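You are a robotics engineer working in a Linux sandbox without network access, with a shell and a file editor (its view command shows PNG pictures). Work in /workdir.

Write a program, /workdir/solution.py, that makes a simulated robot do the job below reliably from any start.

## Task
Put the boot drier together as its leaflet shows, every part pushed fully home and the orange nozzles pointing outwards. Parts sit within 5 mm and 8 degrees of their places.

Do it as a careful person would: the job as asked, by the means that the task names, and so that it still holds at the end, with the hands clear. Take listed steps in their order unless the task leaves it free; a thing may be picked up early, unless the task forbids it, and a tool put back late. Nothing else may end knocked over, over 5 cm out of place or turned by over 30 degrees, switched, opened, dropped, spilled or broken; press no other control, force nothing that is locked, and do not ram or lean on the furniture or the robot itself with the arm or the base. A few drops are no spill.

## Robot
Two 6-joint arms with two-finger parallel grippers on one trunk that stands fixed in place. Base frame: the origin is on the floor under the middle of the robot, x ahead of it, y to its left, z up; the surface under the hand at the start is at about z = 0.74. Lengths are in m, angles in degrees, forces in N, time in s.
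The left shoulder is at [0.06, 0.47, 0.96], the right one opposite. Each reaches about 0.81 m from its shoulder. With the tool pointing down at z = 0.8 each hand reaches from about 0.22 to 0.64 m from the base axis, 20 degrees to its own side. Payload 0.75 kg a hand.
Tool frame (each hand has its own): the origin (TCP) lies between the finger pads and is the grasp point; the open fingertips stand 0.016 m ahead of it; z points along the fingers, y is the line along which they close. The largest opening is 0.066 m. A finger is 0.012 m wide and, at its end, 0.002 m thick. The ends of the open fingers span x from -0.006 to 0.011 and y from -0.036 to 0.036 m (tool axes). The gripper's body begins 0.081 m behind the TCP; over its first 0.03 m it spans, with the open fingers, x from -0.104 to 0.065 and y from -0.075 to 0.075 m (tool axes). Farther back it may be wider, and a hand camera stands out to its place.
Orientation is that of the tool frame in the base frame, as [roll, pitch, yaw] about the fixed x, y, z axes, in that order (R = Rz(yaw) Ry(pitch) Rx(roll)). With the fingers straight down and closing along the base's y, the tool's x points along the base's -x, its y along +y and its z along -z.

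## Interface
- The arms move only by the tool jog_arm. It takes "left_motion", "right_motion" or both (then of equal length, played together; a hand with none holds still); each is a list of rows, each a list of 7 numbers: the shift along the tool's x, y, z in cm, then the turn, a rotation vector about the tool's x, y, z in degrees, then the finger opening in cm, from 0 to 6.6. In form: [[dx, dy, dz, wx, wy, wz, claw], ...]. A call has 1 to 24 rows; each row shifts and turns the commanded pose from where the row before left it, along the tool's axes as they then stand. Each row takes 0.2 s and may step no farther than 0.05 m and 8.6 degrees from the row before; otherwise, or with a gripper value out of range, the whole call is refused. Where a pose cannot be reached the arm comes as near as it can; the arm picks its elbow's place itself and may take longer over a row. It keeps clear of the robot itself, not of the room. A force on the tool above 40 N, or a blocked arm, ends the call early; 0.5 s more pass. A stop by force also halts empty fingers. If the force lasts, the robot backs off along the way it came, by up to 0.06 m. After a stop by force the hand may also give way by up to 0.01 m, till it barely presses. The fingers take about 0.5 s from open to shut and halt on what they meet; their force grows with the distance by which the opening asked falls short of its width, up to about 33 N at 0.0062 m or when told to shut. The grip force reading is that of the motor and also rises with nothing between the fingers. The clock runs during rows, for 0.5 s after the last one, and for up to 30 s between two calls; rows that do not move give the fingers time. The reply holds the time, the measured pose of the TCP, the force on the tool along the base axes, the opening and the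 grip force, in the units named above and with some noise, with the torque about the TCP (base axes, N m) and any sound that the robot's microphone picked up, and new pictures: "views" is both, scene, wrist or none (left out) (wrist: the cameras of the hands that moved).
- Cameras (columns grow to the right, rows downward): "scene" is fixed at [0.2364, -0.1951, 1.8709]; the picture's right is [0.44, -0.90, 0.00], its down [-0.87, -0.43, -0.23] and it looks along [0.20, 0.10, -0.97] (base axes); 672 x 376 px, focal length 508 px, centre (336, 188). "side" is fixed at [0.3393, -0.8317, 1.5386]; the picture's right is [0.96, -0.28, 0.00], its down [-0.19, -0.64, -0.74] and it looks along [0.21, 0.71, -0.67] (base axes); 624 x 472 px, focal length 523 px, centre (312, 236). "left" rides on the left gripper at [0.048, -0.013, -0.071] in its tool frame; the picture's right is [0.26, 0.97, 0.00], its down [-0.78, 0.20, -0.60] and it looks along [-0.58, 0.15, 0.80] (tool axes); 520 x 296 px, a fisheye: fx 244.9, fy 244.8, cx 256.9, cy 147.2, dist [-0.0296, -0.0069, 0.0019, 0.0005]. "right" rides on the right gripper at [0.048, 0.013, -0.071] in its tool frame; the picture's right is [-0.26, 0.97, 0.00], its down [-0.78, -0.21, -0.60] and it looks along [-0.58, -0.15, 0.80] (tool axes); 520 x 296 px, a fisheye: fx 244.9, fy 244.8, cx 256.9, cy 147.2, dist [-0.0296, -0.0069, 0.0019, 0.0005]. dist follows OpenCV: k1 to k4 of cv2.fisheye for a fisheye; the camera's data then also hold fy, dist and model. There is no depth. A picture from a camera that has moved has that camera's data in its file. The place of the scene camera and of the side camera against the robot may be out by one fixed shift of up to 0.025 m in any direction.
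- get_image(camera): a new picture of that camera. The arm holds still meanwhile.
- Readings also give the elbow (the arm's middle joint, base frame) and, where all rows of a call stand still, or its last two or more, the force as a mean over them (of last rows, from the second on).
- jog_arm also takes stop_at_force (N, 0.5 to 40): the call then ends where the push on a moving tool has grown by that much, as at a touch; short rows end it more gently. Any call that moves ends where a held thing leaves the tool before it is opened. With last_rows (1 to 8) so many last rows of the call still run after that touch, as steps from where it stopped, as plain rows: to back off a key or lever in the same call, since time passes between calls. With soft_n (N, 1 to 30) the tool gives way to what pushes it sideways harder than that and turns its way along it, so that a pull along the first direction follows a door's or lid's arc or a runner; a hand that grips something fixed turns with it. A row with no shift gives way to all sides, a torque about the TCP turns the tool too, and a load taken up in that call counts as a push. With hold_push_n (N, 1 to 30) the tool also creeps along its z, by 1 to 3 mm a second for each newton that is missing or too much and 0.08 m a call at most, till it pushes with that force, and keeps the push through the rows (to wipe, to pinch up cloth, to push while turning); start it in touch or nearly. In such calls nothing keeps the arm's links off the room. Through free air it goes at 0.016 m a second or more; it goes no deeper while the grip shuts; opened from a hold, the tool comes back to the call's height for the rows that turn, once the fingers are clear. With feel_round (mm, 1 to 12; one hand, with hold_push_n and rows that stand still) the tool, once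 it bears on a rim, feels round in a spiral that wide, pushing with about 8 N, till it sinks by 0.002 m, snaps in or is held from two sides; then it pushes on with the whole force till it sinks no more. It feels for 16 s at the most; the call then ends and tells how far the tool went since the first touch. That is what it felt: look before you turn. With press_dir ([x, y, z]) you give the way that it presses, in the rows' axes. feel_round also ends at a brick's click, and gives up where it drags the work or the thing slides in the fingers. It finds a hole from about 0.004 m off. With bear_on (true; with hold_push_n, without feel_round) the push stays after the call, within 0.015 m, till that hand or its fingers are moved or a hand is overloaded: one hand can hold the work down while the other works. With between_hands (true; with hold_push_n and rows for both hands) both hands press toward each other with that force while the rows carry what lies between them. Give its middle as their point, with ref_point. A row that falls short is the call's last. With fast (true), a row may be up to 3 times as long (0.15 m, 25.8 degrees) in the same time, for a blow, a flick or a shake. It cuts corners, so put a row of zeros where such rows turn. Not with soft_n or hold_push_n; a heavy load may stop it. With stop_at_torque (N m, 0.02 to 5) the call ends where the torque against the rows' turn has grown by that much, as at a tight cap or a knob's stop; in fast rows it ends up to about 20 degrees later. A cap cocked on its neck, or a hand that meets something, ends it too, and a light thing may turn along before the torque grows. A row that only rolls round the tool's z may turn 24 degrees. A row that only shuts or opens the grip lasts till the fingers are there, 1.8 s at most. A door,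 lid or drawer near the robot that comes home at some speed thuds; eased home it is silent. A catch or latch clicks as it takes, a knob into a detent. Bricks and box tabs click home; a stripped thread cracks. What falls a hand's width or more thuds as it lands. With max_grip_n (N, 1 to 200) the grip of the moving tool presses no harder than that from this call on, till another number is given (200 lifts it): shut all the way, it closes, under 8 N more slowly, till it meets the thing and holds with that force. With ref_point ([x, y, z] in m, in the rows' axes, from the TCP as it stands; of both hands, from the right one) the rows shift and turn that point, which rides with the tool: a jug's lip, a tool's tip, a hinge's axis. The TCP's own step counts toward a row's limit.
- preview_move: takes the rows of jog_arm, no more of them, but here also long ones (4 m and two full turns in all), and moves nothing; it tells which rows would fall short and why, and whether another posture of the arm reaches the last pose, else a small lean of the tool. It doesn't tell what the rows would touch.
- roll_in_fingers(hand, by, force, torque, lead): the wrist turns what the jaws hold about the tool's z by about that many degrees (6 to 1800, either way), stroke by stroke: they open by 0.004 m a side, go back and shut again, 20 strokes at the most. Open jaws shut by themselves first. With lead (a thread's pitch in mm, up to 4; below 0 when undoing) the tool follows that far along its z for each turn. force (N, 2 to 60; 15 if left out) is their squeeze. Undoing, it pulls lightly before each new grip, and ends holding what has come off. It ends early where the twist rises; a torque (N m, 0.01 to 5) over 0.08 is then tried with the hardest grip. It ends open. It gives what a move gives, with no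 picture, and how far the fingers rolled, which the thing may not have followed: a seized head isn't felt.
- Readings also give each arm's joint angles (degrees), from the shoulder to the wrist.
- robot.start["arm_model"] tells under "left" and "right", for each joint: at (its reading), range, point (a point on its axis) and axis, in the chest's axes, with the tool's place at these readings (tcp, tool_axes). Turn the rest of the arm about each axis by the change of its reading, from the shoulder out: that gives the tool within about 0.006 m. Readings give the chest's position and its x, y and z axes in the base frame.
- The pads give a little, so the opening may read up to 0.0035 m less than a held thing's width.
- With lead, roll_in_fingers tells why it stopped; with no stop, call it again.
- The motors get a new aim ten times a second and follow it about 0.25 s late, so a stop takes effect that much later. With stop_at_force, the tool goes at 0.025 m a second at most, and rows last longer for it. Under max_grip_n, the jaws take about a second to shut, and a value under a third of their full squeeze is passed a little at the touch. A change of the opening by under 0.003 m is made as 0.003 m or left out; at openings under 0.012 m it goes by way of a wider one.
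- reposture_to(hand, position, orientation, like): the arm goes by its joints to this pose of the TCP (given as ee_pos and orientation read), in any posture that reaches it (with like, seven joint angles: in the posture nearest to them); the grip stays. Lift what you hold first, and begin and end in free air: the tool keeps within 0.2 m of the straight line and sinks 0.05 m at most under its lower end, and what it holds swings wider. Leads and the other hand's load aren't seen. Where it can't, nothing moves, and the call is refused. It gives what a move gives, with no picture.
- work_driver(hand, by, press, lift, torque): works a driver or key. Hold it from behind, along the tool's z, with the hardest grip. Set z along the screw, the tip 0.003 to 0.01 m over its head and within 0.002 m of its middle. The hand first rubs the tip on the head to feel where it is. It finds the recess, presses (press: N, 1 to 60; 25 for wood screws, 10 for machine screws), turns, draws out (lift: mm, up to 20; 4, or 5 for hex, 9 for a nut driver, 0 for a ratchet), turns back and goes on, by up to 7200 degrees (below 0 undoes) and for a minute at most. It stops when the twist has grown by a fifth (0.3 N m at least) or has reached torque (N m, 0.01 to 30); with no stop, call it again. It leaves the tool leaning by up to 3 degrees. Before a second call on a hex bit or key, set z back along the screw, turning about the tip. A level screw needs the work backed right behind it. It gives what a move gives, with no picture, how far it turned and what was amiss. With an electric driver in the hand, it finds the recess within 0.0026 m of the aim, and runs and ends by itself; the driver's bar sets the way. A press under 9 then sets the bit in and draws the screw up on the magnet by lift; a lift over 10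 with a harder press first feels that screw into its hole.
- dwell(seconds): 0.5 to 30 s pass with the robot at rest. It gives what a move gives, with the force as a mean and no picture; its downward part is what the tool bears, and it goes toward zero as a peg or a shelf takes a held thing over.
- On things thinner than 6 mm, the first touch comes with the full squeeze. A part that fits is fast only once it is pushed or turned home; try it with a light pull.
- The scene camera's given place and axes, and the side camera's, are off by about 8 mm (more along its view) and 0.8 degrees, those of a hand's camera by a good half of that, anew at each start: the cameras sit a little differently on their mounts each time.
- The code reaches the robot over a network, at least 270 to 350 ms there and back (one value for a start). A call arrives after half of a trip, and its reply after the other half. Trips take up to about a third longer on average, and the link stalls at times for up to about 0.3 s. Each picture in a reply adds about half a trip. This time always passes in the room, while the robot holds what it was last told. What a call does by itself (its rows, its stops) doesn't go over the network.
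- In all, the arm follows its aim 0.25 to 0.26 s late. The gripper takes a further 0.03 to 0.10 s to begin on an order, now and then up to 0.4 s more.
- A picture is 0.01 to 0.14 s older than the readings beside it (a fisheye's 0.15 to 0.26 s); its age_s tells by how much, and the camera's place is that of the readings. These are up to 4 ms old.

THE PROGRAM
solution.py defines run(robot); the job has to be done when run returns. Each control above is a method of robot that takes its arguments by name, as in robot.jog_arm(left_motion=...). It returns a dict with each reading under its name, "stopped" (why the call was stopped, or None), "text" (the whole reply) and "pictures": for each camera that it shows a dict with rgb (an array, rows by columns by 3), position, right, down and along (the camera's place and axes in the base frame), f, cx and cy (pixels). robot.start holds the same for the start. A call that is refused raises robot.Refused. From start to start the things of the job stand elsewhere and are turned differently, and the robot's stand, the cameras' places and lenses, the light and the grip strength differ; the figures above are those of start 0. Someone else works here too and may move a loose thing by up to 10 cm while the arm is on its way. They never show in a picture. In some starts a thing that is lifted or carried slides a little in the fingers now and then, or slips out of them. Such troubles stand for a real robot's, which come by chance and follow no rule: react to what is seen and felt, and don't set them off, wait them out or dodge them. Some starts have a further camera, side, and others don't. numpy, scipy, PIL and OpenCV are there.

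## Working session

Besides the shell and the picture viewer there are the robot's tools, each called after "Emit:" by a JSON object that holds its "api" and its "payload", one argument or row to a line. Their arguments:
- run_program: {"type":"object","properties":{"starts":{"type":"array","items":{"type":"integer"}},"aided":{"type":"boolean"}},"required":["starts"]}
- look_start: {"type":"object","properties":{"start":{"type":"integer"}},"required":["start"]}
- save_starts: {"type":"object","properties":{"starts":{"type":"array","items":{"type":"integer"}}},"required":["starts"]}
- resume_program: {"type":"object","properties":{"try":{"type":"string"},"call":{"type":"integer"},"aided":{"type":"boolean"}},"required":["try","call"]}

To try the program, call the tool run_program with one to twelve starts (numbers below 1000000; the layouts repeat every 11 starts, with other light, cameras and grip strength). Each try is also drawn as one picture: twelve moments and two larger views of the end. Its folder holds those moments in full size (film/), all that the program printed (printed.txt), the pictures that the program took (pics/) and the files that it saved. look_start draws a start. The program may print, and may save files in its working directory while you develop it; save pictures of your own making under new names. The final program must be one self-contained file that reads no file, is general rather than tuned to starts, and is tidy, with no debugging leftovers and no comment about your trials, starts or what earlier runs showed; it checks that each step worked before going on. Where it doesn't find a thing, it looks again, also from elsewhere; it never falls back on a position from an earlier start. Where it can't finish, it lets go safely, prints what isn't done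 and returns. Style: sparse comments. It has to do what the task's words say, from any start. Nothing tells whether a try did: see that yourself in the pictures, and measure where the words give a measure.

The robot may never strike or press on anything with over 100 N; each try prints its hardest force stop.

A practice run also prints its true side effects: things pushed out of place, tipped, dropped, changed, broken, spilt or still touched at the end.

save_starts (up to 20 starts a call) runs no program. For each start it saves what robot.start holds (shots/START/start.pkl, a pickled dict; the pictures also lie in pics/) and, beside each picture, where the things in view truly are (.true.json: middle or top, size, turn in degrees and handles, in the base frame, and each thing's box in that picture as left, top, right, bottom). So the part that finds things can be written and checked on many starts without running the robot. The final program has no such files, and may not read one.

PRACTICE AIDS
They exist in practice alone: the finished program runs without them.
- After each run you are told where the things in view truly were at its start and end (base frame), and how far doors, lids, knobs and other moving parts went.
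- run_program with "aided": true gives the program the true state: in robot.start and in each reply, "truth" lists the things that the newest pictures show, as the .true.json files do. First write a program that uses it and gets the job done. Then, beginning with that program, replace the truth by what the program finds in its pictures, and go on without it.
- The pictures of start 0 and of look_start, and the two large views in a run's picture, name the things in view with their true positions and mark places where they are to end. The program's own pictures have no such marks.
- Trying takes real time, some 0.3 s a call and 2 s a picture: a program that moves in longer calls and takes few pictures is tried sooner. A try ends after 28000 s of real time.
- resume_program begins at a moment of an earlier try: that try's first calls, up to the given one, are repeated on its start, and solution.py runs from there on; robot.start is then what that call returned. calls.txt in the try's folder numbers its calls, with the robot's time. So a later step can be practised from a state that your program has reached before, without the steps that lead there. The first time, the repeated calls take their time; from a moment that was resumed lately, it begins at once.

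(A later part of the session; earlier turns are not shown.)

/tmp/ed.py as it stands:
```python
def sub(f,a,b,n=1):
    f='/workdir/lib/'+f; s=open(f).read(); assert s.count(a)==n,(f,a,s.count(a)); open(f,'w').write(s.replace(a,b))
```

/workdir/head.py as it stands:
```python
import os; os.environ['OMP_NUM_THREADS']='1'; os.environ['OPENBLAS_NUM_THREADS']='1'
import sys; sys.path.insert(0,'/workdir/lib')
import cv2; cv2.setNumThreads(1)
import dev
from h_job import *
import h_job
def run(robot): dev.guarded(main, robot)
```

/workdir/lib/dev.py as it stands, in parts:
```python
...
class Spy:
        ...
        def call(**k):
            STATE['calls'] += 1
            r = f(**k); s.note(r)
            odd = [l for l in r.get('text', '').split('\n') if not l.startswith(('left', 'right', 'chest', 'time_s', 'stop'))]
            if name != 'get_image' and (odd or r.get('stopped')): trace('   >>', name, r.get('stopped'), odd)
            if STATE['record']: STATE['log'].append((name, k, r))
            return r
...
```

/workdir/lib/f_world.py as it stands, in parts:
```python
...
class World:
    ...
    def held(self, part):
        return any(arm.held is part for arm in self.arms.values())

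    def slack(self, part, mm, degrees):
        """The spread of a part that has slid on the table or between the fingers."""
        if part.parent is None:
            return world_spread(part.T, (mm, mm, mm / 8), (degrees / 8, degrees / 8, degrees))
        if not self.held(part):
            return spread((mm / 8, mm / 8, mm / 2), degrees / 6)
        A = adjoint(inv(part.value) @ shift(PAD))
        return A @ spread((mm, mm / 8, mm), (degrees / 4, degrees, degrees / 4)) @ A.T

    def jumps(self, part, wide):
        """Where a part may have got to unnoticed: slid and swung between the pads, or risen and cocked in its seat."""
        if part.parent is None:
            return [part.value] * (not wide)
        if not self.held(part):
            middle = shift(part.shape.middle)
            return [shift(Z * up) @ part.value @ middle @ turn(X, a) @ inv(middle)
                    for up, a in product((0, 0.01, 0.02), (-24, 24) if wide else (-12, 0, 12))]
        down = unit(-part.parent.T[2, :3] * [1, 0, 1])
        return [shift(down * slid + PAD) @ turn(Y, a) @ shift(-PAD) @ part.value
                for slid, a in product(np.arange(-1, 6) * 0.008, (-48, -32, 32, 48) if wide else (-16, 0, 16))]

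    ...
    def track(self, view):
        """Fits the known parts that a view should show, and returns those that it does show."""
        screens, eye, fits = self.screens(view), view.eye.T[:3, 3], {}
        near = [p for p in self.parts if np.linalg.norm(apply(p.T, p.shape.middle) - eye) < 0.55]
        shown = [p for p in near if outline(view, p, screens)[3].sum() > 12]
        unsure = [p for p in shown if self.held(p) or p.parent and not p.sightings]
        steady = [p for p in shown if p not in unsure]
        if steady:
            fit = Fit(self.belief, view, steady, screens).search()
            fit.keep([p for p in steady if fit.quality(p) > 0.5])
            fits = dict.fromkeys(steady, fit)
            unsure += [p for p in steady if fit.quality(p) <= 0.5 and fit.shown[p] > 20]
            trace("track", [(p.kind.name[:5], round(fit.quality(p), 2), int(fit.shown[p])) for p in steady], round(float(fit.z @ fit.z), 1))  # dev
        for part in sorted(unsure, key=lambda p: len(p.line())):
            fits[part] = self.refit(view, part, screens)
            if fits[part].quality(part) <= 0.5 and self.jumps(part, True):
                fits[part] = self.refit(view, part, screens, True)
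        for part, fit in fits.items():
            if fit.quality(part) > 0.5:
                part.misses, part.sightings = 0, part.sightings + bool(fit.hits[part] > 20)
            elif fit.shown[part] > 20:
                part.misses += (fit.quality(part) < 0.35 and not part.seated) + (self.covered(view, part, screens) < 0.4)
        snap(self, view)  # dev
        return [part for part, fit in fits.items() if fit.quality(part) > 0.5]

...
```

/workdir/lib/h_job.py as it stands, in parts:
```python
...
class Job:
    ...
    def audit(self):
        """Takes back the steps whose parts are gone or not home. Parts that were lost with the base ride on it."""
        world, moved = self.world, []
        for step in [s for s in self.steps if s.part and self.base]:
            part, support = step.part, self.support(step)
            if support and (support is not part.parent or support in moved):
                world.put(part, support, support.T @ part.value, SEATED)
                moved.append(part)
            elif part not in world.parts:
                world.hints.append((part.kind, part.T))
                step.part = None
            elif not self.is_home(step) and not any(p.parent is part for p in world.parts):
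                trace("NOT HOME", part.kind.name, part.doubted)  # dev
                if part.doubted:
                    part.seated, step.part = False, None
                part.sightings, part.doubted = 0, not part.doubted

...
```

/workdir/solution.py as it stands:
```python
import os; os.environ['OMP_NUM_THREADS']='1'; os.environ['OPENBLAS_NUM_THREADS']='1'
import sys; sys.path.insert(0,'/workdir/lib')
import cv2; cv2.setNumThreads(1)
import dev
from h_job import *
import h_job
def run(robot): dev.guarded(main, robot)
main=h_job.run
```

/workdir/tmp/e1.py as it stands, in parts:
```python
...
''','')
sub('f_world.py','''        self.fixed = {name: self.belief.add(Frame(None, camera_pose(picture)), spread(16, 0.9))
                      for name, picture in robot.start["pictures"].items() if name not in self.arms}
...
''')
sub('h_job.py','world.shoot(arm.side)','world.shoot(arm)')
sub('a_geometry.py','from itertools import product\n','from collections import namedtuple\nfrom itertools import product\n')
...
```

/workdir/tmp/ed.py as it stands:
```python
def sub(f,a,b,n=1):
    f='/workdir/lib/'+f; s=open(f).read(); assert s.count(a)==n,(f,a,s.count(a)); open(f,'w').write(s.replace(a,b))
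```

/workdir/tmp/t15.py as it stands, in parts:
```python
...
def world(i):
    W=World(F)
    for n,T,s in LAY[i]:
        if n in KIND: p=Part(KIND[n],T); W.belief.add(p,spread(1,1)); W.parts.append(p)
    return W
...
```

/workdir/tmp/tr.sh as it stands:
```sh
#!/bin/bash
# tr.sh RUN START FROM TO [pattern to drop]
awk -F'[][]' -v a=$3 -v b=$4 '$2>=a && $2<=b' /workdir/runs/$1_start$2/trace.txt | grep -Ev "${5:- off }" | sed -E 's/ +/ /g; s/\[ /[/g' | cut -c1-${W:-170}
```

```bash
cd /workdir && tmp/tr.sh 024 38 560 570; tmp/tr.sh 024 39 524 530; python - <<'E'
import cv2,numpy as np,glob
fs=sorted(glob.glob('runs/024_start38/dbg/*.jpg'))[-2:]+sorted(glob.glob('runs/024_start39/dbg/*.jpg'))[-2:]
I=[cv2.resize(cv2.imread(f),None,fx=0.8,fy=0.8) for f in fs]
cv2.imwrite('tmp/a.png',np.vstack([np.hstack(I[:2]),np.hstack(I[2:])]))
E
```

```text
[560] track [('base', 0.9, 24)] 0.1
[560] refit long pipe 0.9 21 
[560] refit filter 0.74 16 
[560] refit nozzle 0.88 146 
[560] refit paddle 0.8 36 
[560] refit paddle 0.77 47 
[560] refit nozzle 0.9 51 
[564] track [('nozzl', 0.85, 50), ('paddl', 0.88, 107), ('paddl', 0.9, 100), ('base', 0.83, 51), ('nozzl', 0.9, 61)] 4.0
[564] refit long pipe 0.93 36 
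[564] refit filter 0.78 17 
[564] refit short pipe 0.92 34 
[564] CHECK fil0[0,0,-2,0,0,-4] lon1[0,0,0,0,-5,3] lon1[0,0,0,3,-1,6] noz2[-1,0,0,-1,1,-9] noz2[0,0,-1,2,-8,-17] sho1[0,1,0,2,-12,3] sho0[0,0,0,2,0,6] pad2[0,0,-1,-3,0,-1
[566] track [('long ', 0.95, 49), ('short', 0.95, 45), ('nozzl', 0.78, 16), ('paddl', 0.88, 137), ('paddl', 0.91, 95), ('base', 0.87, 120), ('nozzl', 0.89, 68)] 1.0
[566] refit filter 0.78 24 
[566] refit short pipe 0.77 45 JUMP[-1,-8,9,-172,18,-8]
[526] track [('base', 0.9, 29), ('paddl', 0.89, 117), ('nozzl', 0.81, 54), ('nozzl', 0.85, 34)] 1.3
[526] refit filter 0.75 13 
[526] refit long pipe 0.93 30 
[526] refit paddle 0.89 104 
[526] CHECK fil0[0,0,-2,2,3,1] lon0[0,0,-1,-1,-2,0] lon1[0,0,-1,0,0,6] noz2[-1,0,0,-1,-3,-8] noz2[0,-1,0,0,0,-6] sho0[0,0,0,2,8,2] sho0[0,0,-1,-2,-2,2] pad1[1,0,-1,5,1,0]
[529] track [('base', 0.84, 83), ('paddl', 0.84, 25), ('nozzl', 0.76, 62), ('nozzl', 0.72, 73), ('paddl', 0.88, 183)] 4.2
[529] refit filter 0.79 24 
[529] refit short pipe 0.95 46 
[529] refit long pipe 0.9 49 
[529] refit short pipe 0.8 62 JUMP[0,-6,5,-160,-4,-8]
```

View /workdir/tmp/a.png

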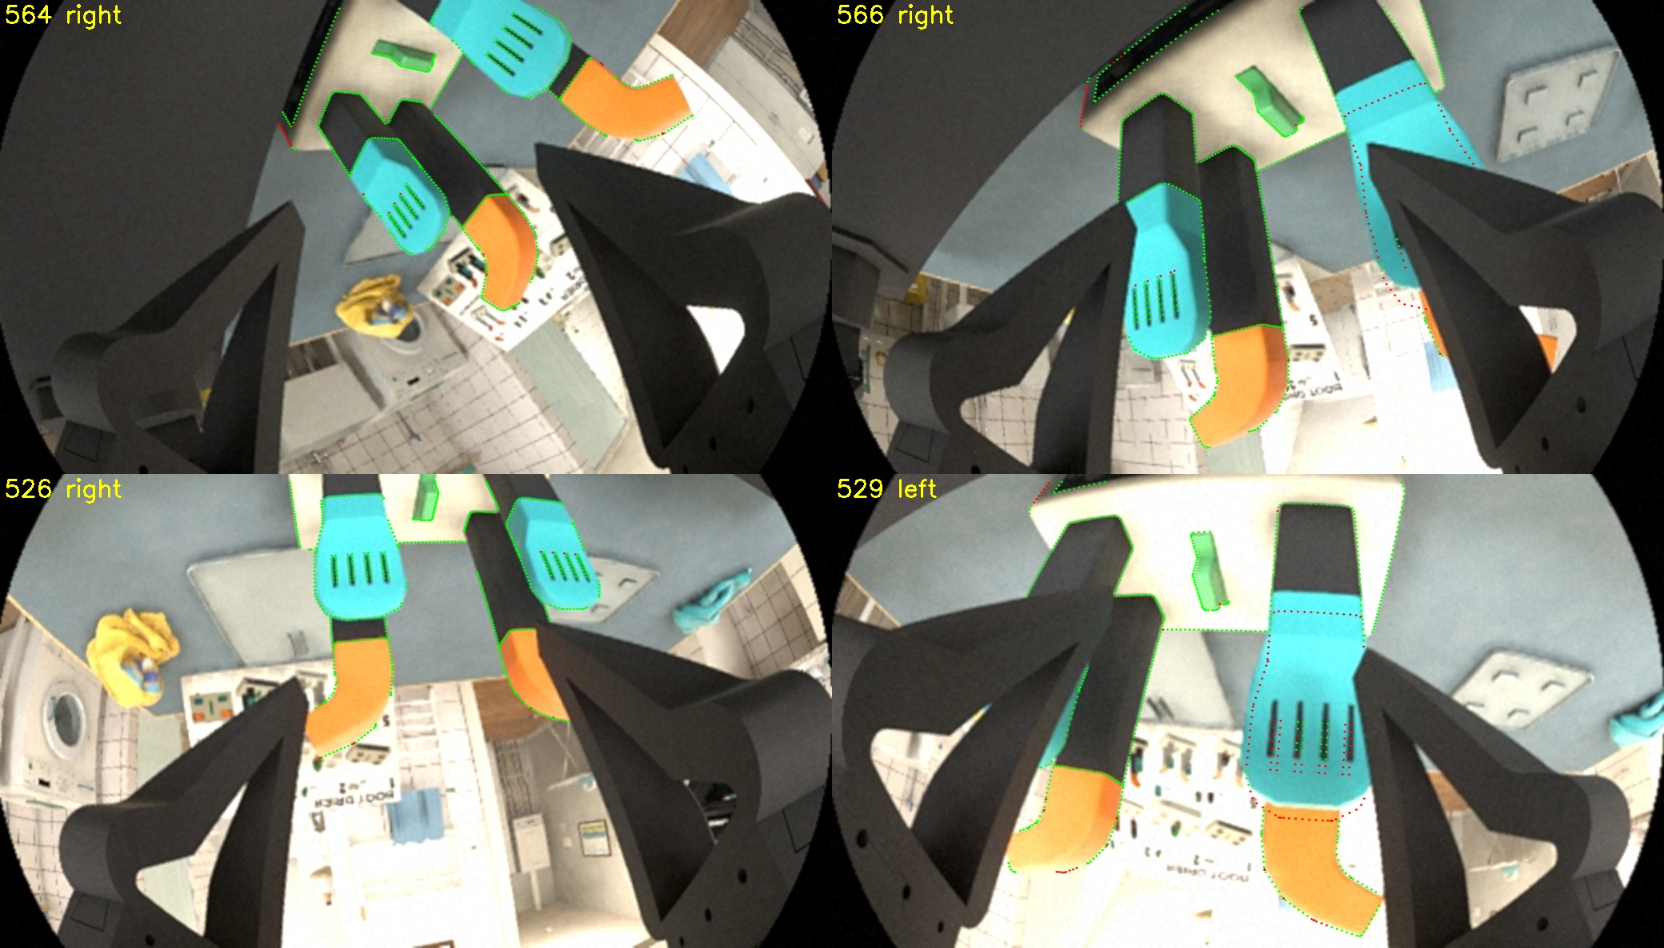

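```bash
cd /workdir && cat > tmp/e2.py <<'E'
import sys; sys.path[:0]=['/workdir/tmp']
from ed import sub
sub('f_world.py','''    def slack(self, part, mm''','''    def laden(self, part):
        return any(p.parent is part for p in self.parts)

    def slack(self, part, mm''')
sub('f_world.py','''            return [part.value] * (not wide)
''','''            return [part.value] * (not wide)
        if self.laden(part):
            return []
''')
sub('f_world.py','if self.held(p) or p.parent and not p.sightings]','if self.held(p) or p.parent and not p.sightings and not self.laden(p)]')
sub('h_job.py','not any(p.parent is part for p in world.parts):','not world.laden(part):')
E
python tmp/e2.py && (cat head.py - > solution.py <<< 'main=h_job.run') && python -c "import solution"
```

```text
(no output)
```

Emit:
{"api": "run_program", "payload": {
  "starts": [48,47,54,57]
}}

```text
start 48: the program ran to its end; ended at 1942 s after 955 calls; force stops 0; side effects: none; picture: runs/025_start48/film.png
truly, at the start (base frame, m): boot drier base middle [0.598, 0.129, 0.777], turned -88.0 degrees; long pipe middle [0.602, 0.423, 0.823], turned -99.0 degrees; short pipe middle [0.513, 0.437, 0.788], turned -99.0 degrees; boot nozzle middle [0.524, -0.111, 0.783], turned -91.0 degrees; glove paddle middle [0.439, -0.113, 0.788], turned -91.0 degrees; long pipe middle [0.588, 0.334, 0.823], turned -99.0 degrees; short pipe middle [0.499, 0.348, 0.788], turned -99.0 degrees; boot nozzle middle [0.631, -0.241, 0.783], turned 75.0 degrees; glove paddle middle [0.539, -0.237, 0.788], turned -117.0 degrees; charcoal filter middle [0.623, -0.169, 0.774], turned -91.0 degrees; pipe tray middle [0.55, 0.386, 0.746], turned -99.0 degrees; yellow t-shirt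 middle [0.583, -0.451, 0.772], its own corners (two of the hem, then the upper outer ends) [[0.504, -0.455, 0.741], [0.576, -0.447, 0.741], [0.632, -0.549, 0.741], [0.528, -0.374, 0.741]], the middle of its top edge [0.667, -0.473, 0.745], 21% lying open
truly, at the end (base frame, m): boot drier base middle [0.283, -0.014, 0.777], turned -91.0 degrees; long pipe middle [0.325, -0.085, 0.876], turned -92.0 degrees; short pipe middle [0.245, -0.083, 0.841], turned 88.0 degrees; boot nozzle middle [0.325, -0.099, 0.976], turned -92.0 degrees; glove paddle middle [0.249, 0.057, 0.911], turned -91.0 degrees; long pipe middle [0.328, 0.055, 0.876], turned 89.0 degrees; short pipe middle [0.248, 0.057, 0.841], turned 89.0 degrees; boot nozzle middle [0.328, 0.068, 0.976], turned 89.0 degrees; glove paddle middle [0.245, -0.083, 0.911], turned 88.0 degrees; charcoal filter middle [0.287, -0.014, 0.79], turned 89.0 degrees; yellow t-shirt middle [0.583, -0.451, 0.772], its own corners (two of the hem, then the upper outer ends) [[0.504, -0.455, 0.741], [0.576, -0.447, 0.741], [0.632, -0.549, 0.741], [0.528, -0.374, 0.741]], the middle of its top edge [0.667, -0.473, 0.745], 21% lying open; pipe tray middle [0.55, 0.386, 0.746], turned -99.0 degrees
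the long pipe would not go in
the nozzle would not go in

start 47: the program ran to its end; ended at 971 s after 461 calls; force stops 0; side effects: none; picture: runs/025_start47/film.png
truly, at the start (base frame, m): boot drier base middle [0.579, 0.127, 0.777], turned -90.0 degrees; long pipe middle [0.602, 0.412, 0.823], turned -93.0 degrees; short pipe middle [0.512, 0.416, 0.788], turned -93.0 degrees; boot nozzle middle [0.551, -0.1, 0.783], turned -92.0 degrees; glove paddle middle [0.465, -0.102, 0.788], turned -92.0 degrees; long pipe middle [0.597, 0.322, 0.823], turned -93.0 degrees; short pipe middle [0.507, 0.326, 0.788], turned -93.0 degrees; boot nozzle middle [0.68, -0.21, 0.783], turned -5.0 degrees; glove paddle middle [0.474, -0.306, 0.784], turned 126.0 degrees; charcoal filter middle [0.649, -0.159, 0.774], turned -92.0 degrees; nozzle tray middle [0.559, -0.156, 0.748], turned -92.0 degrees
truly, at the end (base frame, m): boot drier base middle [0.286, -0.006, 0.777], turned -90.0 degrees; long pipe middle [0.331, -0.076, 0.876], turned -90.0 degrees; short pipe middle [0.251, -0.076, 0.841], turned 90.0 degrees; boot nozzle middle [0.33, -0.09, 0.976], turned -89.0 degrees; glove paddle middle [0.25, 0.064, 0.911], turned -90.0 degrees; long pipe middle [0.33, 0.064, 0.876], turned -90.0 degrees; short pipe middle [0.25, 0.063, 0.841], turned 90.0 degrees; boot nozzle middle [0.329, 0.078, 0.976], turned 90.0 degrees; glove paddle middle [0.251, -0.077, 0.911], turned 90.0 degrees; charcoal filter middle [0.29, -0.006, 0.79], turned -89.0 degrees; yellow t-shirt middle [0.583, -0.451, 0.772], its own corners (two of the hem, then the upper outer ends) [[0.504, -0.455, 0.741], [0.576, -0.447, 0.741], [0.632, -0.549, 0.741], [0.528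, -0.374, 0.741]], the middle of its top edge [0.667, -0.473, 0.745], 21% lying open; pipe tray middle [0.554, 0.369, 0.746], turned -93.0 degrees

start 54: the program ran to its end; ended at 1189 s after 556 calls; force stops 0; side effects: none; picture: runs/025_start54/film.png
truly, at the start (base frame, m): boot drier base middle [0.601, 0.133, 0.777], turned -94.0 degrees; long pipe middle [0.605, 0.479, 0.823], turned -99.0 degrees; short pipe middle [0.516, 0.493, 0.788], turned -99.0 degrees; boot nozzle middle [0.555, -0.104, 0.783], turned -90.0 degrees; glove paddle middle [0.47, -0.108, 0.788], turned -90.0 degrees; long pipe middle [0.591, 0.39, 0.823], turned -99.0 degrees; short pipe middle [0.502, 0.404, 0.788], turned -99.0 degrees; boot nozzle middle [0.537, -0.222, 0.783], turned -63.0 degrees; glove paddle middle [0.483, -0.328, 0.784], turned 51.0 degrees; charcoal filter middle [0.655, -0.16, 0.774], turned -90.0 degrees; pipe tray middle [0.553, 0.442, 0.746], turned -99.0 degrees; nozzle tray middle [0.565, -0.16, 0.748], turned -90.0 degrees; teal towel middle [0.555, 0.692, 0.761], its own corners [[0.572, 0.7, 0.743], [0.666, 0.731, 0.754], [0.521, 0.717, 0.777], [0.407, 0.75, 0.743]], 24% lying open
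truly, at the end (base frame, m): boot drier base middle [0.283, -0.012, 0.777], turned -92.0 degrees; long pipe middle [0.33, 0.056, 0.876], turned -91.0 degrees; short pipe middle [0.245, -0.081, 0.841], turned 88.0 degrees; boot nozzle middle [0.324, -0.097, 0.976], turned -93.0 degrees; glove paddle middle [0.25, 0.059, 0.911], turned -92.0 degrees; long pipe middle [0.325, -0.084, 0.876], turned 87.0 degrees; short pipe middle [0.25, 0.059, 0.841], turned 88.0 degrees; boot nozzle middle [0.33, 0.07, 0.976], turned 89.0 degrees; glove paddle middle [0.246, -0.08, 0.911], turned 88.0 degrees; charcoal filter middle [0.287, -0.012, 0.79], turned -92.0 degrees; yellow t-shirt middle [0.583, -0.451, 0.772], its own corners (two of the hem, then the upper outer ends) [[0.504, -0.455, 0.741], [0.576, -0.447, 0.741], [0.632, -0.549, 0.741], [0.528, -0.374, 0.741]], the middle of its top edge [0.667, -0.473, 0.745], 21% lying open; pipe tray middle [0.553, 0.442, 0.746], turned -99.0 degrees

start 57: the program ran to its end; ended at 1191 s after 533 calls; force stops 0; side effects: none; picture: runs/025_start57/film.png
truly, at the start (base frame, m): boot drier base middle [0.594, 0.043, 0.777], turned -98.0 degrees; long pipe middle [0.603, 0.343, 0.823], turned -100.0 degrees; short pipe middle [0.515, 0.359, 0.788], turned -100.0 degrees; boot nozzle middle [0.535, -0.205, 0.783], turned -98.0 degrees; glove paddle middle [0.45, -0.198, 0.788], turned -98.0 degrees; long pipe middle [0.587, 0.254, 0.823], turned -100.0 degrees; short pipe middle [0.499, 0.271, 0.788], turned -100.0 degrees; boot nozzle middle [0.542, -0.34, 0.783], turned -33.0 degrees; glove paddle middle [0.65, -0.341, 0.788], turned 89.0 degrees; charcoal filter middle [0.626, -0.274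, 0.774], turned -98.0 degrees; pipe tray middle [0.551, 0.307, 0.746], turned -100.0 degrees
truly, at the end (base frame, m): boot drier base middle [0.283, 0.002, 0.777], turned -89.0 degrees; long pipe middle [0.328, -0.068, 0.876], turned -89.0 degrees; short pipe middle [0.246, 0.071, 0.841], turned 91.0 degrees; boot nozzle middle [0.328, -0.081, 0.976], turned -89.0 degrees; glove paddle middle [0.246, 0.071, 0.911], turned -89.0 degrees; long pipe middle [0.326, 0.072, 0.876], turned 91.0 degrees; short pipe middle [0.248, -0.069, 0.841], turned 91.0 degrees; boot nozzle middle [0.325, 0.086, 0.976], turned 91.0 degrees; glove paddle middle [0.248, -0.069, 0.911], turned 92.0 degrees; charcoal filter middle [0.287, 0.002, 0.79], turned -89.0 degrees; teal towel middle [0.555, 0.592, 0.761], its own corners [[0.572, 0.6, 0.743], [0.666, 0.631, 0.754], [0.521, 0.617, 0.777], [0.407, 0.65, 0.743]], 24% lying open; yellow t-shirt middle [0.583, -0.551, 0.772], its own corners (two of the hem, then the upper outer ends) [[0.504, -0.555, 0.741], [0.576, -0.547, 0.741], [0.632, -0.649, 0.741], [0.528, -0.474, 0.741]], the middle of its top edge [0.667, -0.573, 0.745], 21% lying open
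```

```bash
cd /workdir; python tmp/ev.py 025 | cut -c1-330; grep -hE "haul|base left" runs/025_start48/trace.txt | sed -E 's/ +/ /g; s/\[ /[/g' | cut -c1-150
```

```text
025_start47 [459] h h h h | 105:fil 8.2 r ok1 z-1.9 | 141:lon 0.0 l ok1 z0.5 
   185:lon 0.0 l B ok1 z0.2 | 227:noz 1.0 r ok1 z-1.3 | 257:noz 1.3 r ok1 z-1.4 | 295:sho 1.3 l ok1 z1. | 328:sho 0.0 l ok1 z0.3 | 369:pad 1.8 r ok1 z-0.5 
   409:pad 2.9 r ok1 z-0.7 455:CHECK  
025_start48 [955] h h h h h h h h 
   153:fil 8.5 r 191:Jfil[1,1,-2,14,-19,0] ok1 z-2. | 191:lon 0.1 l ok1 z0.6 
   236:lon 0.0 l B B B B B B B B B B 396:TROUBLE the long pipe would not go in 400:SET DOWN 10.0 [0.28 0.24 0.74] 0.0 0.0 | 413:lon 0.0 l ok1 z0.1 
   446:noz 0.6 r B B B B B B B B B B 608:TROUBLE the nozzle would not go in 612:SET DOWN 10.0 [ 0.28  -0.431  0.74 ] 0.0 90.0 
   626:noz 0.0 r B B B B B ok1 z-0.1 
   741:noz 0.7 r 754:Jnoz[3,-1,-1,-7,-48,2] 770:Jnoz[0,1,2,21,-35,-1] B B ok1 z0.1 | 804:sho 1.3 l ok1 z0.8 | 843:sho 0.0 l ok1 z0.5 | 881:pad 1.8 r ok1 z-1.4 
   913:pad 2.7 r ok1 z-0.4 949:CHECK  
025_start54 [555] h h h h h h h h 
   171:fil 5.1 r B ok1 z-1.6 | 219:lon 0.0 l ok1 z0.3 
   258:lon 0.0 l B ok1 z0. | 317:noz 2.9 r ok1 z-0.8 
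   358:noz 1.2 r B ok1 z-0.6 | 414:sho 1.3 l ok1 z0.9 | 447:sho 0.0 l ok1 z1. | 487:pad 1.8 r ok1 z0.1 
   517:pad 2.8 r ok1 z-0.8 552:CHECK  
025_start57 [532] h h h 73:forget base [0.497 0.042 0.74 ] 75:FLIP 79:forget base [0.435 0.152 0.74 ] h 107:Jbas[12,-25,0,-7,6,-141] h 116:forget base [0.307 0.019 0.741] h h | 157:fil 2.5 r ok1 z-2.2 | 198:lon 0.0 l ok1 z0.5 | 233:lon 0.0 l ok1 z0.1 | 271:noz 0.0 r ok1 z-1. | 308:noz 0.1 r ok1 z0.3 
   344:sho 1.4 l 357:Jsho[0,4,-8,53,6,-5] ok1 z0.8 
   375:sho 0.0 l B ok1 z0.6 | 433:pad 1.8 r ok1 z-1.7 
   471:pad 3.0 r B ok1 z-0.1 522:CHECK  
[17] base left [-0.147 0.317 -0. 0. -0.001 0.04 ]
[17] haul left False 4.1 [-0.07 -0.043 0.076] [0. 0.342 -0.94 ] [1. 0. 0.] 3
[27] hauled [5. -9. 0. -2. 4. -41.] crept [-3. -0. 1. 2. -7. 27.] [14.8 -2.7 0.3] 0.0354 10.8
[29] hauled [6. -12. 0. -4. 4. -72.] crept [-5. -0. 0. -2. -11. 42.] [14.4 -2.5 -1.1] 0.0354 11.5
[31] hauled [5. -11. 0. -7. 5. -83.] crept [-7. -0. -0. -7. -17. 58.] [12.6 -2.2 0.6] 0.0357 11.1
[35] base left [-0.152 0.167 -0. 0.006 -0.003 0.105]
[35] haul left False 2.7 [0.07 0.037 0.076] [0. 0.342 -0.94 ] [1. 0. 0.] 3
[45] hauled [-1. 1. 0. 6. -6. 42.] crept [-4. -0. 2. 14. 1. -12.] [13.4 -4.9 -3.6] 0.0354 8.1
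[47] hauled [-1. 2. 0. 6. -5. 25.] crept [-6. -0. 2. 9. -7. -5.] [10.6 -7.4 -4.4] 0.0354 5.5
[49] hauled [2. -8. 0. 6. -6. 19.] crept [-7. -0. 2. 4. 4. -7.] [11.5 -7.8 -7.3] 0.035 5.7
[53] base left [-0.149 0.045 -0. -0.002 0.005 0.002]
[53] haul left False 3.5 [0.07 -0.043 0.076] [0. 0.342 -0.94 ] [1. 0. 0.] 1
[64] hauled [-3. 3. 0. -4. -6. 39.] crept [-5. -0. 2. 8. -7. -15.] [11.6 -5.5 -7.7] 0.035 8.6
[66] hauled [10. -17. -0. 1. -4. -31.] crept [-5. -1. 2. 5. 3. -6.] [-2.7 -1. -10.7] 0.035 3.8
[70] base left [-0.154 0.012 0. 0.004 0.004 0.035]
[70] haul left False 0.7 [0.07 -0.043 0.076] [0. 0.342 -0.94 ] [1. 0. 0.] 1
[80] hauled [-3. 6. -0. -7. -6. 19.] crept [-1. 0. 0. -1. -18. -5.] [11.8 -3. -6.9] 0.035 8.8
[82] hauled [11. -16. -0. -5. -7. -46.] crept [-1. -0. 0. -5. -2. -1.] [-2.4 -5.4 -8.8] 0.035 3.0
[86] base left [-0.161 0.01 0. 0.007 0.005 0.048]
[86] haul left False 0.3 [0.07 -0.043 0.076] [0. 0.342 -0.94 ] [1. 0. 0.] 1
[95] hauled [-2. 6. -0. -9. -7. 17.] crept [-1. 0. 0. -2. -16. -4.] [11.8 -4.6 -5.6] 0.035 8.9
[97] hauled [13. -15. -0. -9. -9. -52.] crept [-1. 0. 0. -3. -12. -3.] [-3.9 2.6 -8.5] 0.035 3.5
[101] base left [-0.169 0.009 0. 0.01 0.006 0.057]
[101] haul left False 0.3 [0.07 -0.037 0.076] [0. -0.342 -0.94 ] [1. 0. 0.] 1
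[110] hauled [-7. 17. -0. -6. -3. 48.] crept [-1. -0. 1. 3. -28. -1.] [8.3 -0.7 -9.2] 0.035 6.2
[112] hauled [4. -9. -0. -5. -1. -24.] crept [-1. -0. 1. 4. 6. 2.] [-6.6 -0.5 -4.3] 0.035 3.4
[116] base left [-0.168 0.004 0. 0.005 0.002 0.029]
[116] haul right True 1.2 [0.073 -0.04 0.076] [-0.342 0. -0.94 ] [0. -1. 0.] 3
[128] hauled [4. 3. -0. -2. 2. -6.] crept [2. -1. -0. -1. -2. -1.] [2.9 15.7 -0.1] 0.027 10.7
[130] hauled [5. 2. -0. -4. 1. -10.] crept [3. -1. -1. -3. -2. -2.] [1.2 12.3 0.4] 0.027 11.0
[132] hauled [5. 3. -0. -5. 2. -16.] crept [5. -1. -1. -3. 5. 0.] [2. 13.8 0.3] 0.027 11.0
[136] base left [-0.048 -0.003 0. 0.003 0.002 0.025]
[136] haul right True 0.7 [0.073 0.04 0.076] [-0.342 0. -0.94 ] [0. 1. 0.] 2
[147] hauled [-1. 2. 0. 2. -4. 5.] crept [-1. 0. 1. 5. -5. -1.] [2.7 13.5 -0.6] 0.027 9.3
[149] hauled [-1. 0. 0. -1. -5. 5.] crept [-2. 0. 1. 4. -11. -1.] [4.4 13.6 -0.5] 0.027 8.4
[153] base left [0.001 -0. -0. 0.001 0.009 -0.005]
```

```bash
cd /workdir && W=130 tmp/tr.sh 025 48 236 445 'off|probe|track|facing|refit|grasp miss|gripped|hover' | awk '!/sink/ || NR<14 || NR>42'
```

```text
[236] SEATED long pipe 1 [0.1 -0.1 0.6 1.2 0.5 1.2] 
[236] FETCH long pipe 0.0 left [0.597 0.334 0.743] 0 [0. -0.342 -0.94 ] 0.066 askew 0
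[247] DELIVER long pipe 0.0
[264] plunge 0 [0. 0.] [0.4 0.6 19.8 -6.4 -13.3 1.5] doubt [0.7 1. 0.8 7.6 4.9 8.9]
[265] sink 9.8 0 [-1.6 -3.1 18.3 -13.5 4.6 0.5] [1.3 -2.8 12.7] 0.041
[266] blocked [-1.1 -1.4 18.3 -0. 1.4 -2.8] 
[277] plunge 1 [-0.5 -0.5] [-0.4 -0.2 21.2 7.6 6.4 -0.9] doubt [0.7 1. 0.7 8.5 4.7 8. ]
[278] sink 9.8 0 [-3.1 -3.7 18.6 -15.7 4.9 -9.2] [1.7 -3. 13.4] 0.041
[279] blocked [-2.4 -2.9 18.6 -9.4 1.4 -11.1] 
[292] plunge 2 [1.25 -1.25] [0.8 -1.2 20.6 0.2 7. -3.4] doubt [0.8 1.1 0.8 9.1 5.1 8.1]
[293] sink 9.8 0 [-1.9 -4.3 18.2 -16. 10.2 -8.9] [0.1 -1. 11.5] 0.041
[294] blocked [-1.3 -2.7 18.2 -3.3 6. -9.4] 
[305] plunge 3 [-1.75 0.75] [-1.7 0.1 21.2 11.2 -1.4 3.6] doubt [0.8 1.1 0.7 9.4 5.1 8.2]
[307] blocked [-0.4 -0.6 16.2 3.7 -5.8 -9.5] 
[320] plunge 4 [1.25 1.5 ] [-0.3 0.5 22.7 3. 10.6 -0.9] doubt [0.9 1.3 0.8 10.4 5.4 8.5]
[322] blocked [-0. -0.7 15.9 -8.6 2. -12.2] 
[332] plunge 5 [2. 1.] [1.8 0.3 20.2 -10.3 11.5 -3.3] doubt [0.9 1.3 0.8 10.6 5.4 8.6]
[337] blocked [0.3 -0.4 16.2 -7. 6. -6.1] 
[349] plunge 6 [-0.25 2.5 ] [1.3 3.1 20.5 0.3 15.5 -3.8] doubt [0.9 1.3 0.8 10.7 5.3 8.6]
[351] blocked [0.2 -0. 16.3 -10. 2.3 -3.5] 
[365] plunge 7 [-1.25 2.25] [-1.9 2.8 20.5 10.6 -1.9 0.9] doubt [0.8 1.2 0.7 10.6 5.1 8.6]
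[367] blocked [-0.1 -0.7 16.2 -4.7 -7. -7. ] 
[378] plunge 8 [2.5 -1.25] [3.1 -1. 20.2 9.6 7. -2.7] doubt [0.9 1.3 0.8 10.9 5.2 8.8]
[380] blocked [1.7 -3.6 18.1 -7.3 4. -3.5] 
[392] plunge 9 [-2.75 0. ] [-3.7 -0.7 20.3 16.3 6. -3.4] doubt [0.8 1.3 0.7 10.9 5.1 8.8]
[394] blocked [-4.7 -2.4 18.2 -7.4 2.7 -11.4] 
[396] TROUBLE the long pipe would not go in
[400] SET DOWN 10.0 [0.28 0.24 0.74] 0.0 0.0
[405] lower [0.9 0.1 14. 1.3 0. 6.8] [0.2 -0.1 3.1]
[406] lower [0.2 0.5 7.9 1.7 0.8 5.6] [1. -1. 3.2]
[407] lower [-0.9 1. 2.6 5.8 6.6 6.6] [0.2 -1. 2.6]
[408] lower [0.2 -0.4 0.6 2.5 6.5 10.6] [0. 0.3 6. ]
[409] lower [3.2 -6.5 0.1 -17.7 -3.3 6.2] [-0.8 1.8 15.2]
[413] FETCH long pipe 0.0 left [0.282 0.236 0.74 ] 0 [0. 0. -1.] 0.066 askew 0
[423] DELIVER long pipe 0.0
[435] plunge 0 [0. 0.] [-0.4 0. 19.7 -1.4 -3.8 3.9] doubt [0.7 0.8 0.7 5.5 5.4 6.1]
[436] sink 9.8 0 [-0.5 -0.2 10.2 -2.6 -0.5 -4.8] [1.6 -0.8 2.5] 0.0411
[437] sink 2.2 4 [-0.5 -0.5 1. -2.3 -1.9 -2.9] [1.2 -1. 5.5] 0.0411
[438] sink 0.0 4 [-0.5 -0.5 1. -2.3 -1.9 -2.9] [-1.5 3.4 2.6] 0.0411
[439] sink 0.0 14 [-0.3 -0.4 1. -2.4 -1.9 -3. ] [-2.9 5.7 11.5] 0.0411
[440] sink 0.0 24 [-0.2 -0.4 1. -2.4 -1.9 -3. ] [-2.2 5. 19.1] 0.0411
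[441] sink 0.0 27 [-0.4 -0.2 0.9 -0.5 -0.1 -2.9] [-0.2 3.4 23. ] 0.0411
[442] sink 0.9 2 [-0.1 0.3 1. 1.1 -1.8 -1.1] [2.4 -3. 0.3] 0.0411
```

```bash
cd /workdir && ls runs/025_start48/dbg | tr '\n' ' ' | sed 's/.jpg//g' | cut -c1-900; cat > tmp/mo.py <<'E'
"""mo.py RUNDIR scale cols call... -> tmp/a.png"""
import sys,cv2,numpy as np,glob
d,s,c=sys.argv[1],float(sys.argv[2]),int(sys.argv[3])
have=sorted(int(f.split('/')[-1][:-4]) for f in glob.glob(f'/workdir/runs/{d}/dbg/*.jpg'))
I=[cv2.resize(cv2.imread(f'/workdir/runs/{d}/dbg/{min(have,key=lambda h:abs(h-int(n))):03d}.jpg'),None,fx=s,fy=s,interpolation=cv2.INTER_AREA) for n in sys.argv[4:]]
I+=[0*I[0]]*(-len(I)%c)
cv2.imwrite('/workdir/tmp/a.png',np.vstack([np.hstack(I[k:k+c]) for k in range(0,len(I),c)]))
E
python tmp/mo.py 025_start48 0.8 2 254 265 430 466
```

```text
006 009 011 013 015 017 019 022 027 029 031 035 037 041 045 047 049 053 055 060 064 066 070 072 075 080 082 086 088 091 095 097 101 103 106 110 112 116 120 124 128 130 132 136 139 143 147 149 153 156 159 163 166 170 191 193 198 202 206 210 214 218 236 238 242 247 249 253 257 266 271 273 279 285 294 300 307 313 322 326 337 342 351 357 361 367 373 380 385 394 400 402 413 415 419 423 425 429 431 446 448 452 456 460 464 468 474 480 484 490 492 502 506 511 517 523 529 533 545 551 561 567 572 578 580 588 593 597 606 612 614 626 629 634 640 642 646 650 656 661 669 675 677 687 693 697 701 707 711 720 726 741 744 749 754 756 760 762 770 776 778 783 789 804 806 810 814 818 822 825 843 846 850 856 859 863 881 883 886 890 894 898 913 915 919 923 926 930 943 946 949 951 953 
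```

View /workdir/tmp/a.png

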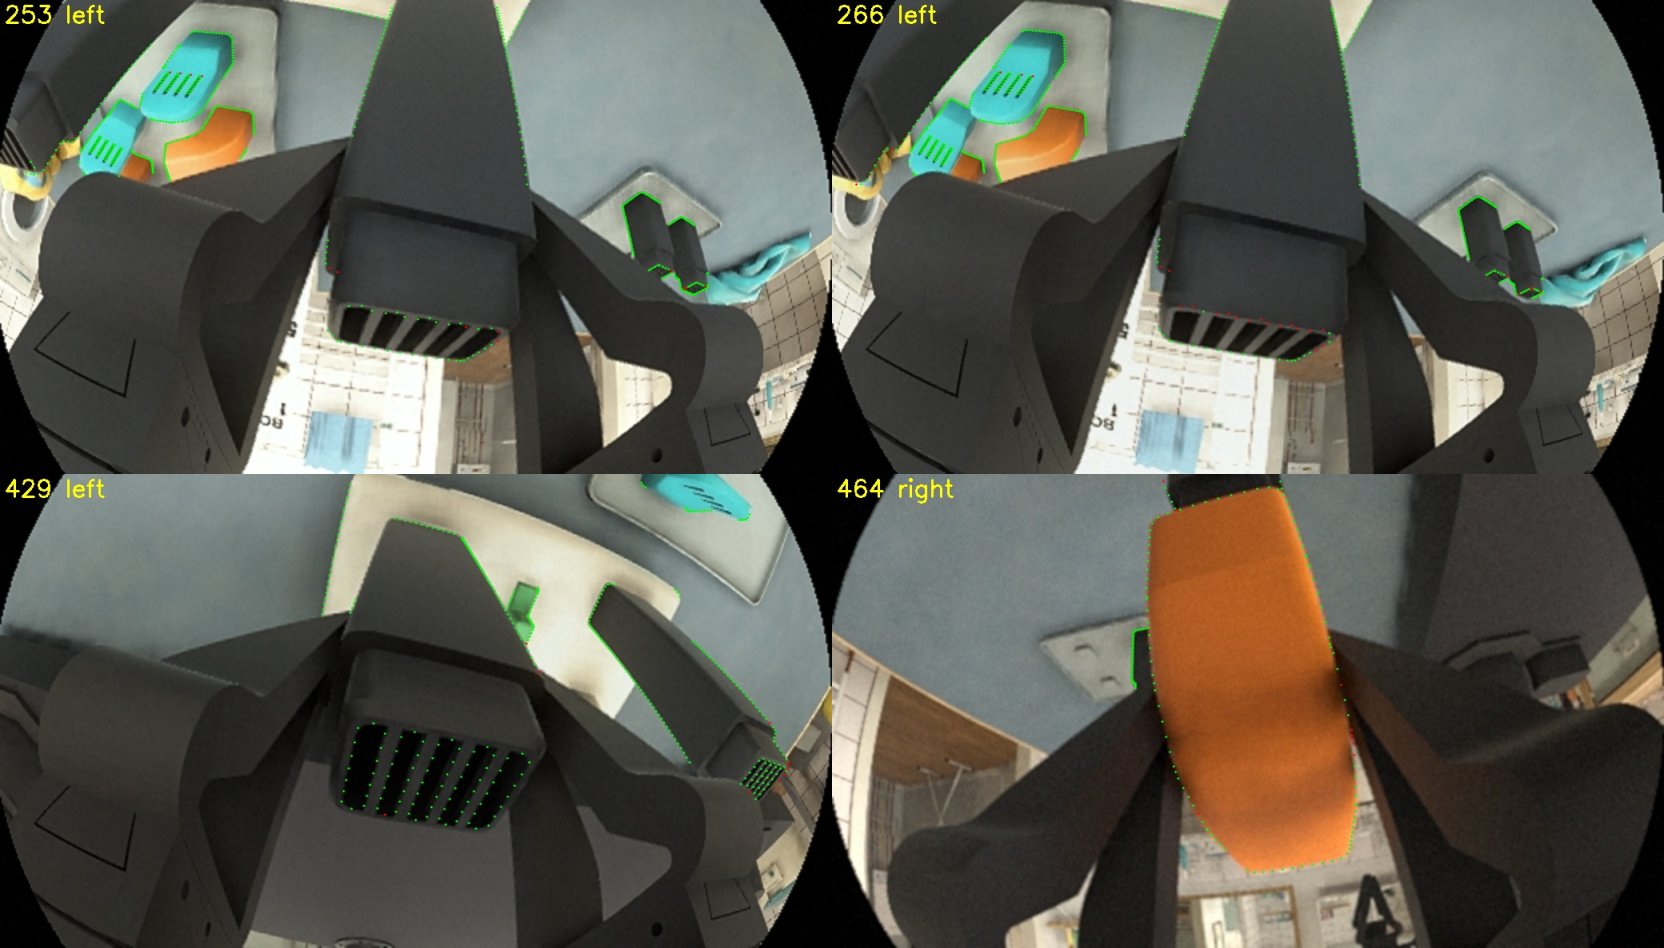

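```bash
cd /workdir && W=100 tmp/tr.sh 025 48 305 367 'off|probe|track|facing|refit|grasp miss|gripped|hover'; echo;  W=130 tmp/tr.sh 025 48 446 803 'off|probe|track|facing|refit|grasp miss|gripped|hover|lower|blocked' | awk '!/sink/ || /sink 9.8/'
```

```text
[305] plunge 3 [-1.75 0.75] [-1.7 0.1 21.2 11.2 -1.4 3.6] doubt [0.8 1.1 0.7 9.4 5.1 8.2]
[306] sink 9.8 0 [-1.2 -2.7 16.5 -14.3 -1.3 -7.7] [-1. -0.2 11.7] 0.041
[307] blocked [-0.4 -0.6 16.2 3.7 -5.8 -9.5] 
[320] plunge 4 [1.25 1.5 ] [-0.3 0.5 22.7 3. 10.6 -0.9] doubt [0.9 1.3 0.8 10.4 5.4 8.5]
[321] sink 9.8 0 [-0.4 -1.1 16.1 -13.7 4.5 -11.4] [0.3 -3.8 12.6] 0.041
[322] blocked [-0. -0.7 15.9 -8.6 2. -12.2] 
[332] plunge 5 [2. 1.] [1.8 0.3 20.2 -10.3 11.5 -3.3] doubt [0.9 1.3 0.8 10.6 5.4 8.6]
[333] sink 9.8 0 [0.8 -0.4 16.3 -8.8 9.7 1.5] [-4.2 6.5 6.5] 0.041
[334] sink 9.8 4 [0.4 -0.5 16.2 -8.7 8.7 -6.4] [-3.8 6.6 10.8] 0.041
[335] sink 9.8 11 [0.2 -0.6 16.2 -8.7 7.1 -5.7] [-0.9 2.7 16.1] 0.041
[336] sink 9.8 17 [-0. -0.5 16.1 -8.7 7.2 -7.4] [0.7 -3.9 25.9] 0.041
[337] blocked [0.3 -0.4 16.2 -7. 6. -6.1] 
[349] plunge 6 [-0.25 2.5 ] [1.3 3.1 20.5 0.3 15.5 -3.8] doubt [0.9 1.3 0.8 10.7 5.3 8.6]
[350] sink 9.8 0 [-0.1 -0.3 16.4 -12.3 3. -3.6] [-4.2 11.3 5.2] 0.041
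[351] blocked [0.2 -0. 16.3 -10. 2.3 -3.5] 
[365] plunge 7 [-1.25 2.25] [-1.9 2.8 20.5 10.6 -1.9 0.9] doubt [0.8 1.2 0.7 10.6 5.1 8.6]
[366] sink 9.8 0 [-0.2 -1.7 16.2 -13.2 -4.8 -5.6] [1. -3.5 11.5] 0.041
[367] blocked [-0.1 -0.7 16.2 -4.7 -7. -7. ] 

[446] SEATED long pipe 1 [-0. 0. 0.1 0.6 -1.2 -0.5] 
[446] FETCH nozzle 0.6 right [0.636 -0.258 0.742] 0 [0.5 0. -0.866] 0.0625 askew 0
[456] DELIVER nozzle 0.0
[472] plunge 0 [0. 0.] [-0.6 -0.3 20.6 -6.9 6.3 -3.4] doubt [1. 0.7 1.2 8. 10.1 11.1]
[473] sink 9.8 0 [5.8 0.7 18.8 -1.4 -22.6 -6.6] [4. 7.3 10. ] 0.0334
[482] plunge 1 [0.75 0.5 ] [0.6 0.6 21.9 -4.4 -4.5 -2.3] doubt [1.1 0.9 1.3 7.9 10.1 11. ]
[483] sink 9.8 0 [3.5 0.9 18.4 -3.3 -18.6 -0.3] [-0.8 2.4 5.9] 0.0334
[499] plunge 2 [0.75 -1.5 ] [0.2 -1.9 20.4 -16. -14.6 -7.8] doubt [1.2 1.1 1.3 7.9 10.1 11.1]
[500] sink 9.8 0 [1.4 -1.8 18.4 -7. -15.6 -3. ] [-6. -8.8 0.6] 0.0334
[501] sink 9.8 4 [1.4 -1.8 18.4 -5. -12.3 1.2] [-4.8 -8.1 4.5] 0.0334
[509] plunge 3 [-1.25 1.25] [-1.3 1.5 21.2 5.7 -9.9 0.8] doubt [1.3 1.1 1.3 7.9 10.2 11. ]
[510] sink 9.8 0 [2.2 1.3 18.2 -3.5 -21.2 -1.2] [-3.4 -4.7 6.2] 0.0334
[521] plunge 4 [-2. -0.75] [-2.7 -1.2 21.3 -5.6 -9.1 -4.6] doubt [1.3 1.2 1.4 8. 10.2 11.1]
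[522] sink 9.8 0 [1.9 0.2 18.2 -1.2 -21.9 -2.8] [-1.2 -0.1 5.8] 0.0334
[540] plunge 5 [-0.25 2.25] [-0.8 3.3 21. 8.2 -15.3 0.7] doubt [1.3 1.2 1.4 8. 10.2 11.1]
[541] sink 9.8 0 [1.7 1.9 18.3 -4.6 -19. 1.3] [-1.9 -5.1 5.5] 0.0334
[542] sink 9.8 4 [1.8 2.7 18.3 -7.4 -17. 1.4] [-1.6 -1.8 11. ] 0.0334
[543] sink 9.8 11 [1.7 2.8 18.2 -7.4 -17. 1.5] [1. 2.3 17.3] 0.0334
[544] sink 9.8 17 [1. 2.9 18. -2.6 -15.8 0.4] [0.7 -0.3 21. ] 0.0334
[558] plunge 6 [-2. 0.5] [-1.6 0.6 20.3 -16.7 -14.5 -6.5] doubt [1.4 1.3 1.4 8. 10.3 11.2]
[559] sink 9.8 0 [0.3 1. 18. -7.4 -13.8 0. ] [-6.3 -8.9 0.1] 0.0334
[560] sink 9.8 4 [1.4 0.6 17.7 -8.3 -20.5 3.5] [3.4 4. 11.2] 0.0334
[570] plunge 7 [-1.25 -2.25] [-1.2 -1.6 20.5 -6.8 5.3 -2.9] doubt [1.4 1.2 1.4 8. 10.3 11.1]
[571] sink 9.8 0 [2.9 -1.3 18. 0.2 -21.9 -5.5] [3.8 5.7 10.2] 0.0334
[586] plunge 8 [-2.5 1.25] [-2.4 1.8 21.4 0.5 -7.4 3.9] doubt [1.4 1.3 1.4 8. 10.3 11.1]
[587] sink 9.8 0 [0.3 1.8 18.2 -8.5 -16.9 3.7] [0. 0.3 6.7] 0.0334
[601] plunge 9 [-0.75 -2.75] [-0.6 -3.2 20.1 4.6 6. -0.5] doubt [0.9 0.6 1. 7.7 10. 10.5]
[602] sink 9.8 0 [0.4 -2.3 18. 0.6 -11. -0.8] [6.6 8.9 6.3] 0.0334
[603] sink 9.8 4 [0. -2.4 18. -4.7 -15.6 -1.3] [-3.4 -5.4 11. ] 0.0334
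[604] sink 9.8 11 [0.3 -2.5 18. -1.4 -14.3 -3.2] [-2. -2.7 15.1] 0.0334
[605] sink 9.8 17 [0.2 -2.5 17.9 -1.2 -12.6 -3.2] [2.5 1.8 23.6] 0.0334
[608] TROUBLE the nozzle would not go in
[612] SET DOWN 10.0 [0.28 -0.431 0.74 ] 0.0 90.0
[626] FETCH nozzle 0.0 right [0.28 -0.429 0.74 ] 0 [0.5 0. -0.866] 0.0625 askew 0
[640] DELIVER nozzle 0.0
[653] plunge 0 [0. 0.] [-0.4 0.3 20.5 3.4 11.1 4.6] doubt [1.1 1. 1.2 8.9 9.6 10.9]
[654] sink 9.8 0 [0.4 -0.2 17.7 -4.9 -16. -2.5] [6.1 9.7 4.2] 0.0339
[655] sink 9.8 4 [0.9 -0.2 17.8 -6.4 -15.8 0.2] [-4.6 -7. 3.3] 0.0339
[666] plunge 1 [-1.25 -1. ] [-1.5 -1.1 19.5 -9.8 -6.8 -1.3] doubt [1.1 1. 1.2 8.4 9.5 10.7]
[667] sink 9.8 0 [0.9 -1.3 17.4 -5.6 -21.4 -6.6] [0.1 0. 5.2] 0.0339
[668] sink 9.8 4 [0.9 -1.3 17.4 -5.6 -21.3 -3.2] [-2. -1.4 6.9] 0.0339
[684] plunge 2 [0.25 2. ] [-0.8 2.8 18.5 11.1 21.7 4.9] doubt [1.1 1. 1.1 8.2 9.5 10.6]
[685] sink 9.8 0 [2. 3.5 17.3 0.2 -12.3 -1. ] [5.3 9.2 5.9] 0.0339
[686] sink 9.8 4 [2.5 3.4 17.5 -1.8 -15.5 1.7] [-5.6 -5.6 8.2] 0.0339
[699] plunge 3 [1.5 1.25] [1.2 1.1 21.2 -8.5 -8. -3.7] doubt [1. 0.9 1.1 8. 9.4 10.5]
[700] sink 9.8 0 [4.1 2.2 17.2 -1. -21. 1.3] [-0.6 -0.6 7.9] 0.0339
[718] plunge 4 [-1.75 0.75] [-2.6 1.2 20. -6.7 3.5 -5.3] doubt [1.1 1. 1.1 8.1 9.6 10.6]
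[719] sink 9.8 0 [0.2 -1. 17.3 -9.1 -13.7 -8.6] [1.9 3.3 6.7] 0.0339
[729] plunge 5 [2.75 -0.5 ] [3. -1.2 21.2 1.6 -4.3 -1.4] doubt [1. 0.9 1.1 8. 9.5 10.5]
[730] sink 9.8 0 [3. -0.5 8.7 7.9 -1.7 -4.9] [1. 0.2 2.4] 0.0339
[741] SEATED nozzle 1 [0.6 0.1 -0.1 0.6 2.9 0.6] 
[741] FETCH nozzle 0.7 right [0.534 -0.101 0.742] 0 [-0.342 0. -0.94 ] 0.0625 askew 0
[754] DELIVER nozzle 0.0
[768] plunge 0 [0. 0.] [0.8 0.4 21. 0.3 -4.4 0.3] doubt [0.8 0.7 0.9 5.9 7.1 8.7]
[769] sink 9.8 0 [-4.5 -0.8 16.3 -1.7 17.1 -6.1] [3.1 2. 11.5] 0.0334
[781] plunge 1 [-0.75 -0.5 ] [-1.3 -0.3 21.4 1.9 4.6 -0.9] doubt [0.7 0.6 0.8 4.9 5.3 7.7]
[782] sink 9.8 0 [-5.2 -0.9 17.4 -0.2 22.5 -5.4] [-1.4 -0.5 8.6] 0.0334
[793] plunge 2 [0.5 -1.5] [0.5 -1.3 21.3 5.4 -7.5 -4.2] doubt [0.8 0.6 0.8 5. 5.6 7.7]
[794] sink 9.8 0 [0.1 -2.1 7.8 0. -3.6 -0.7] [0.2 2.2 2.6] 0.0334
```

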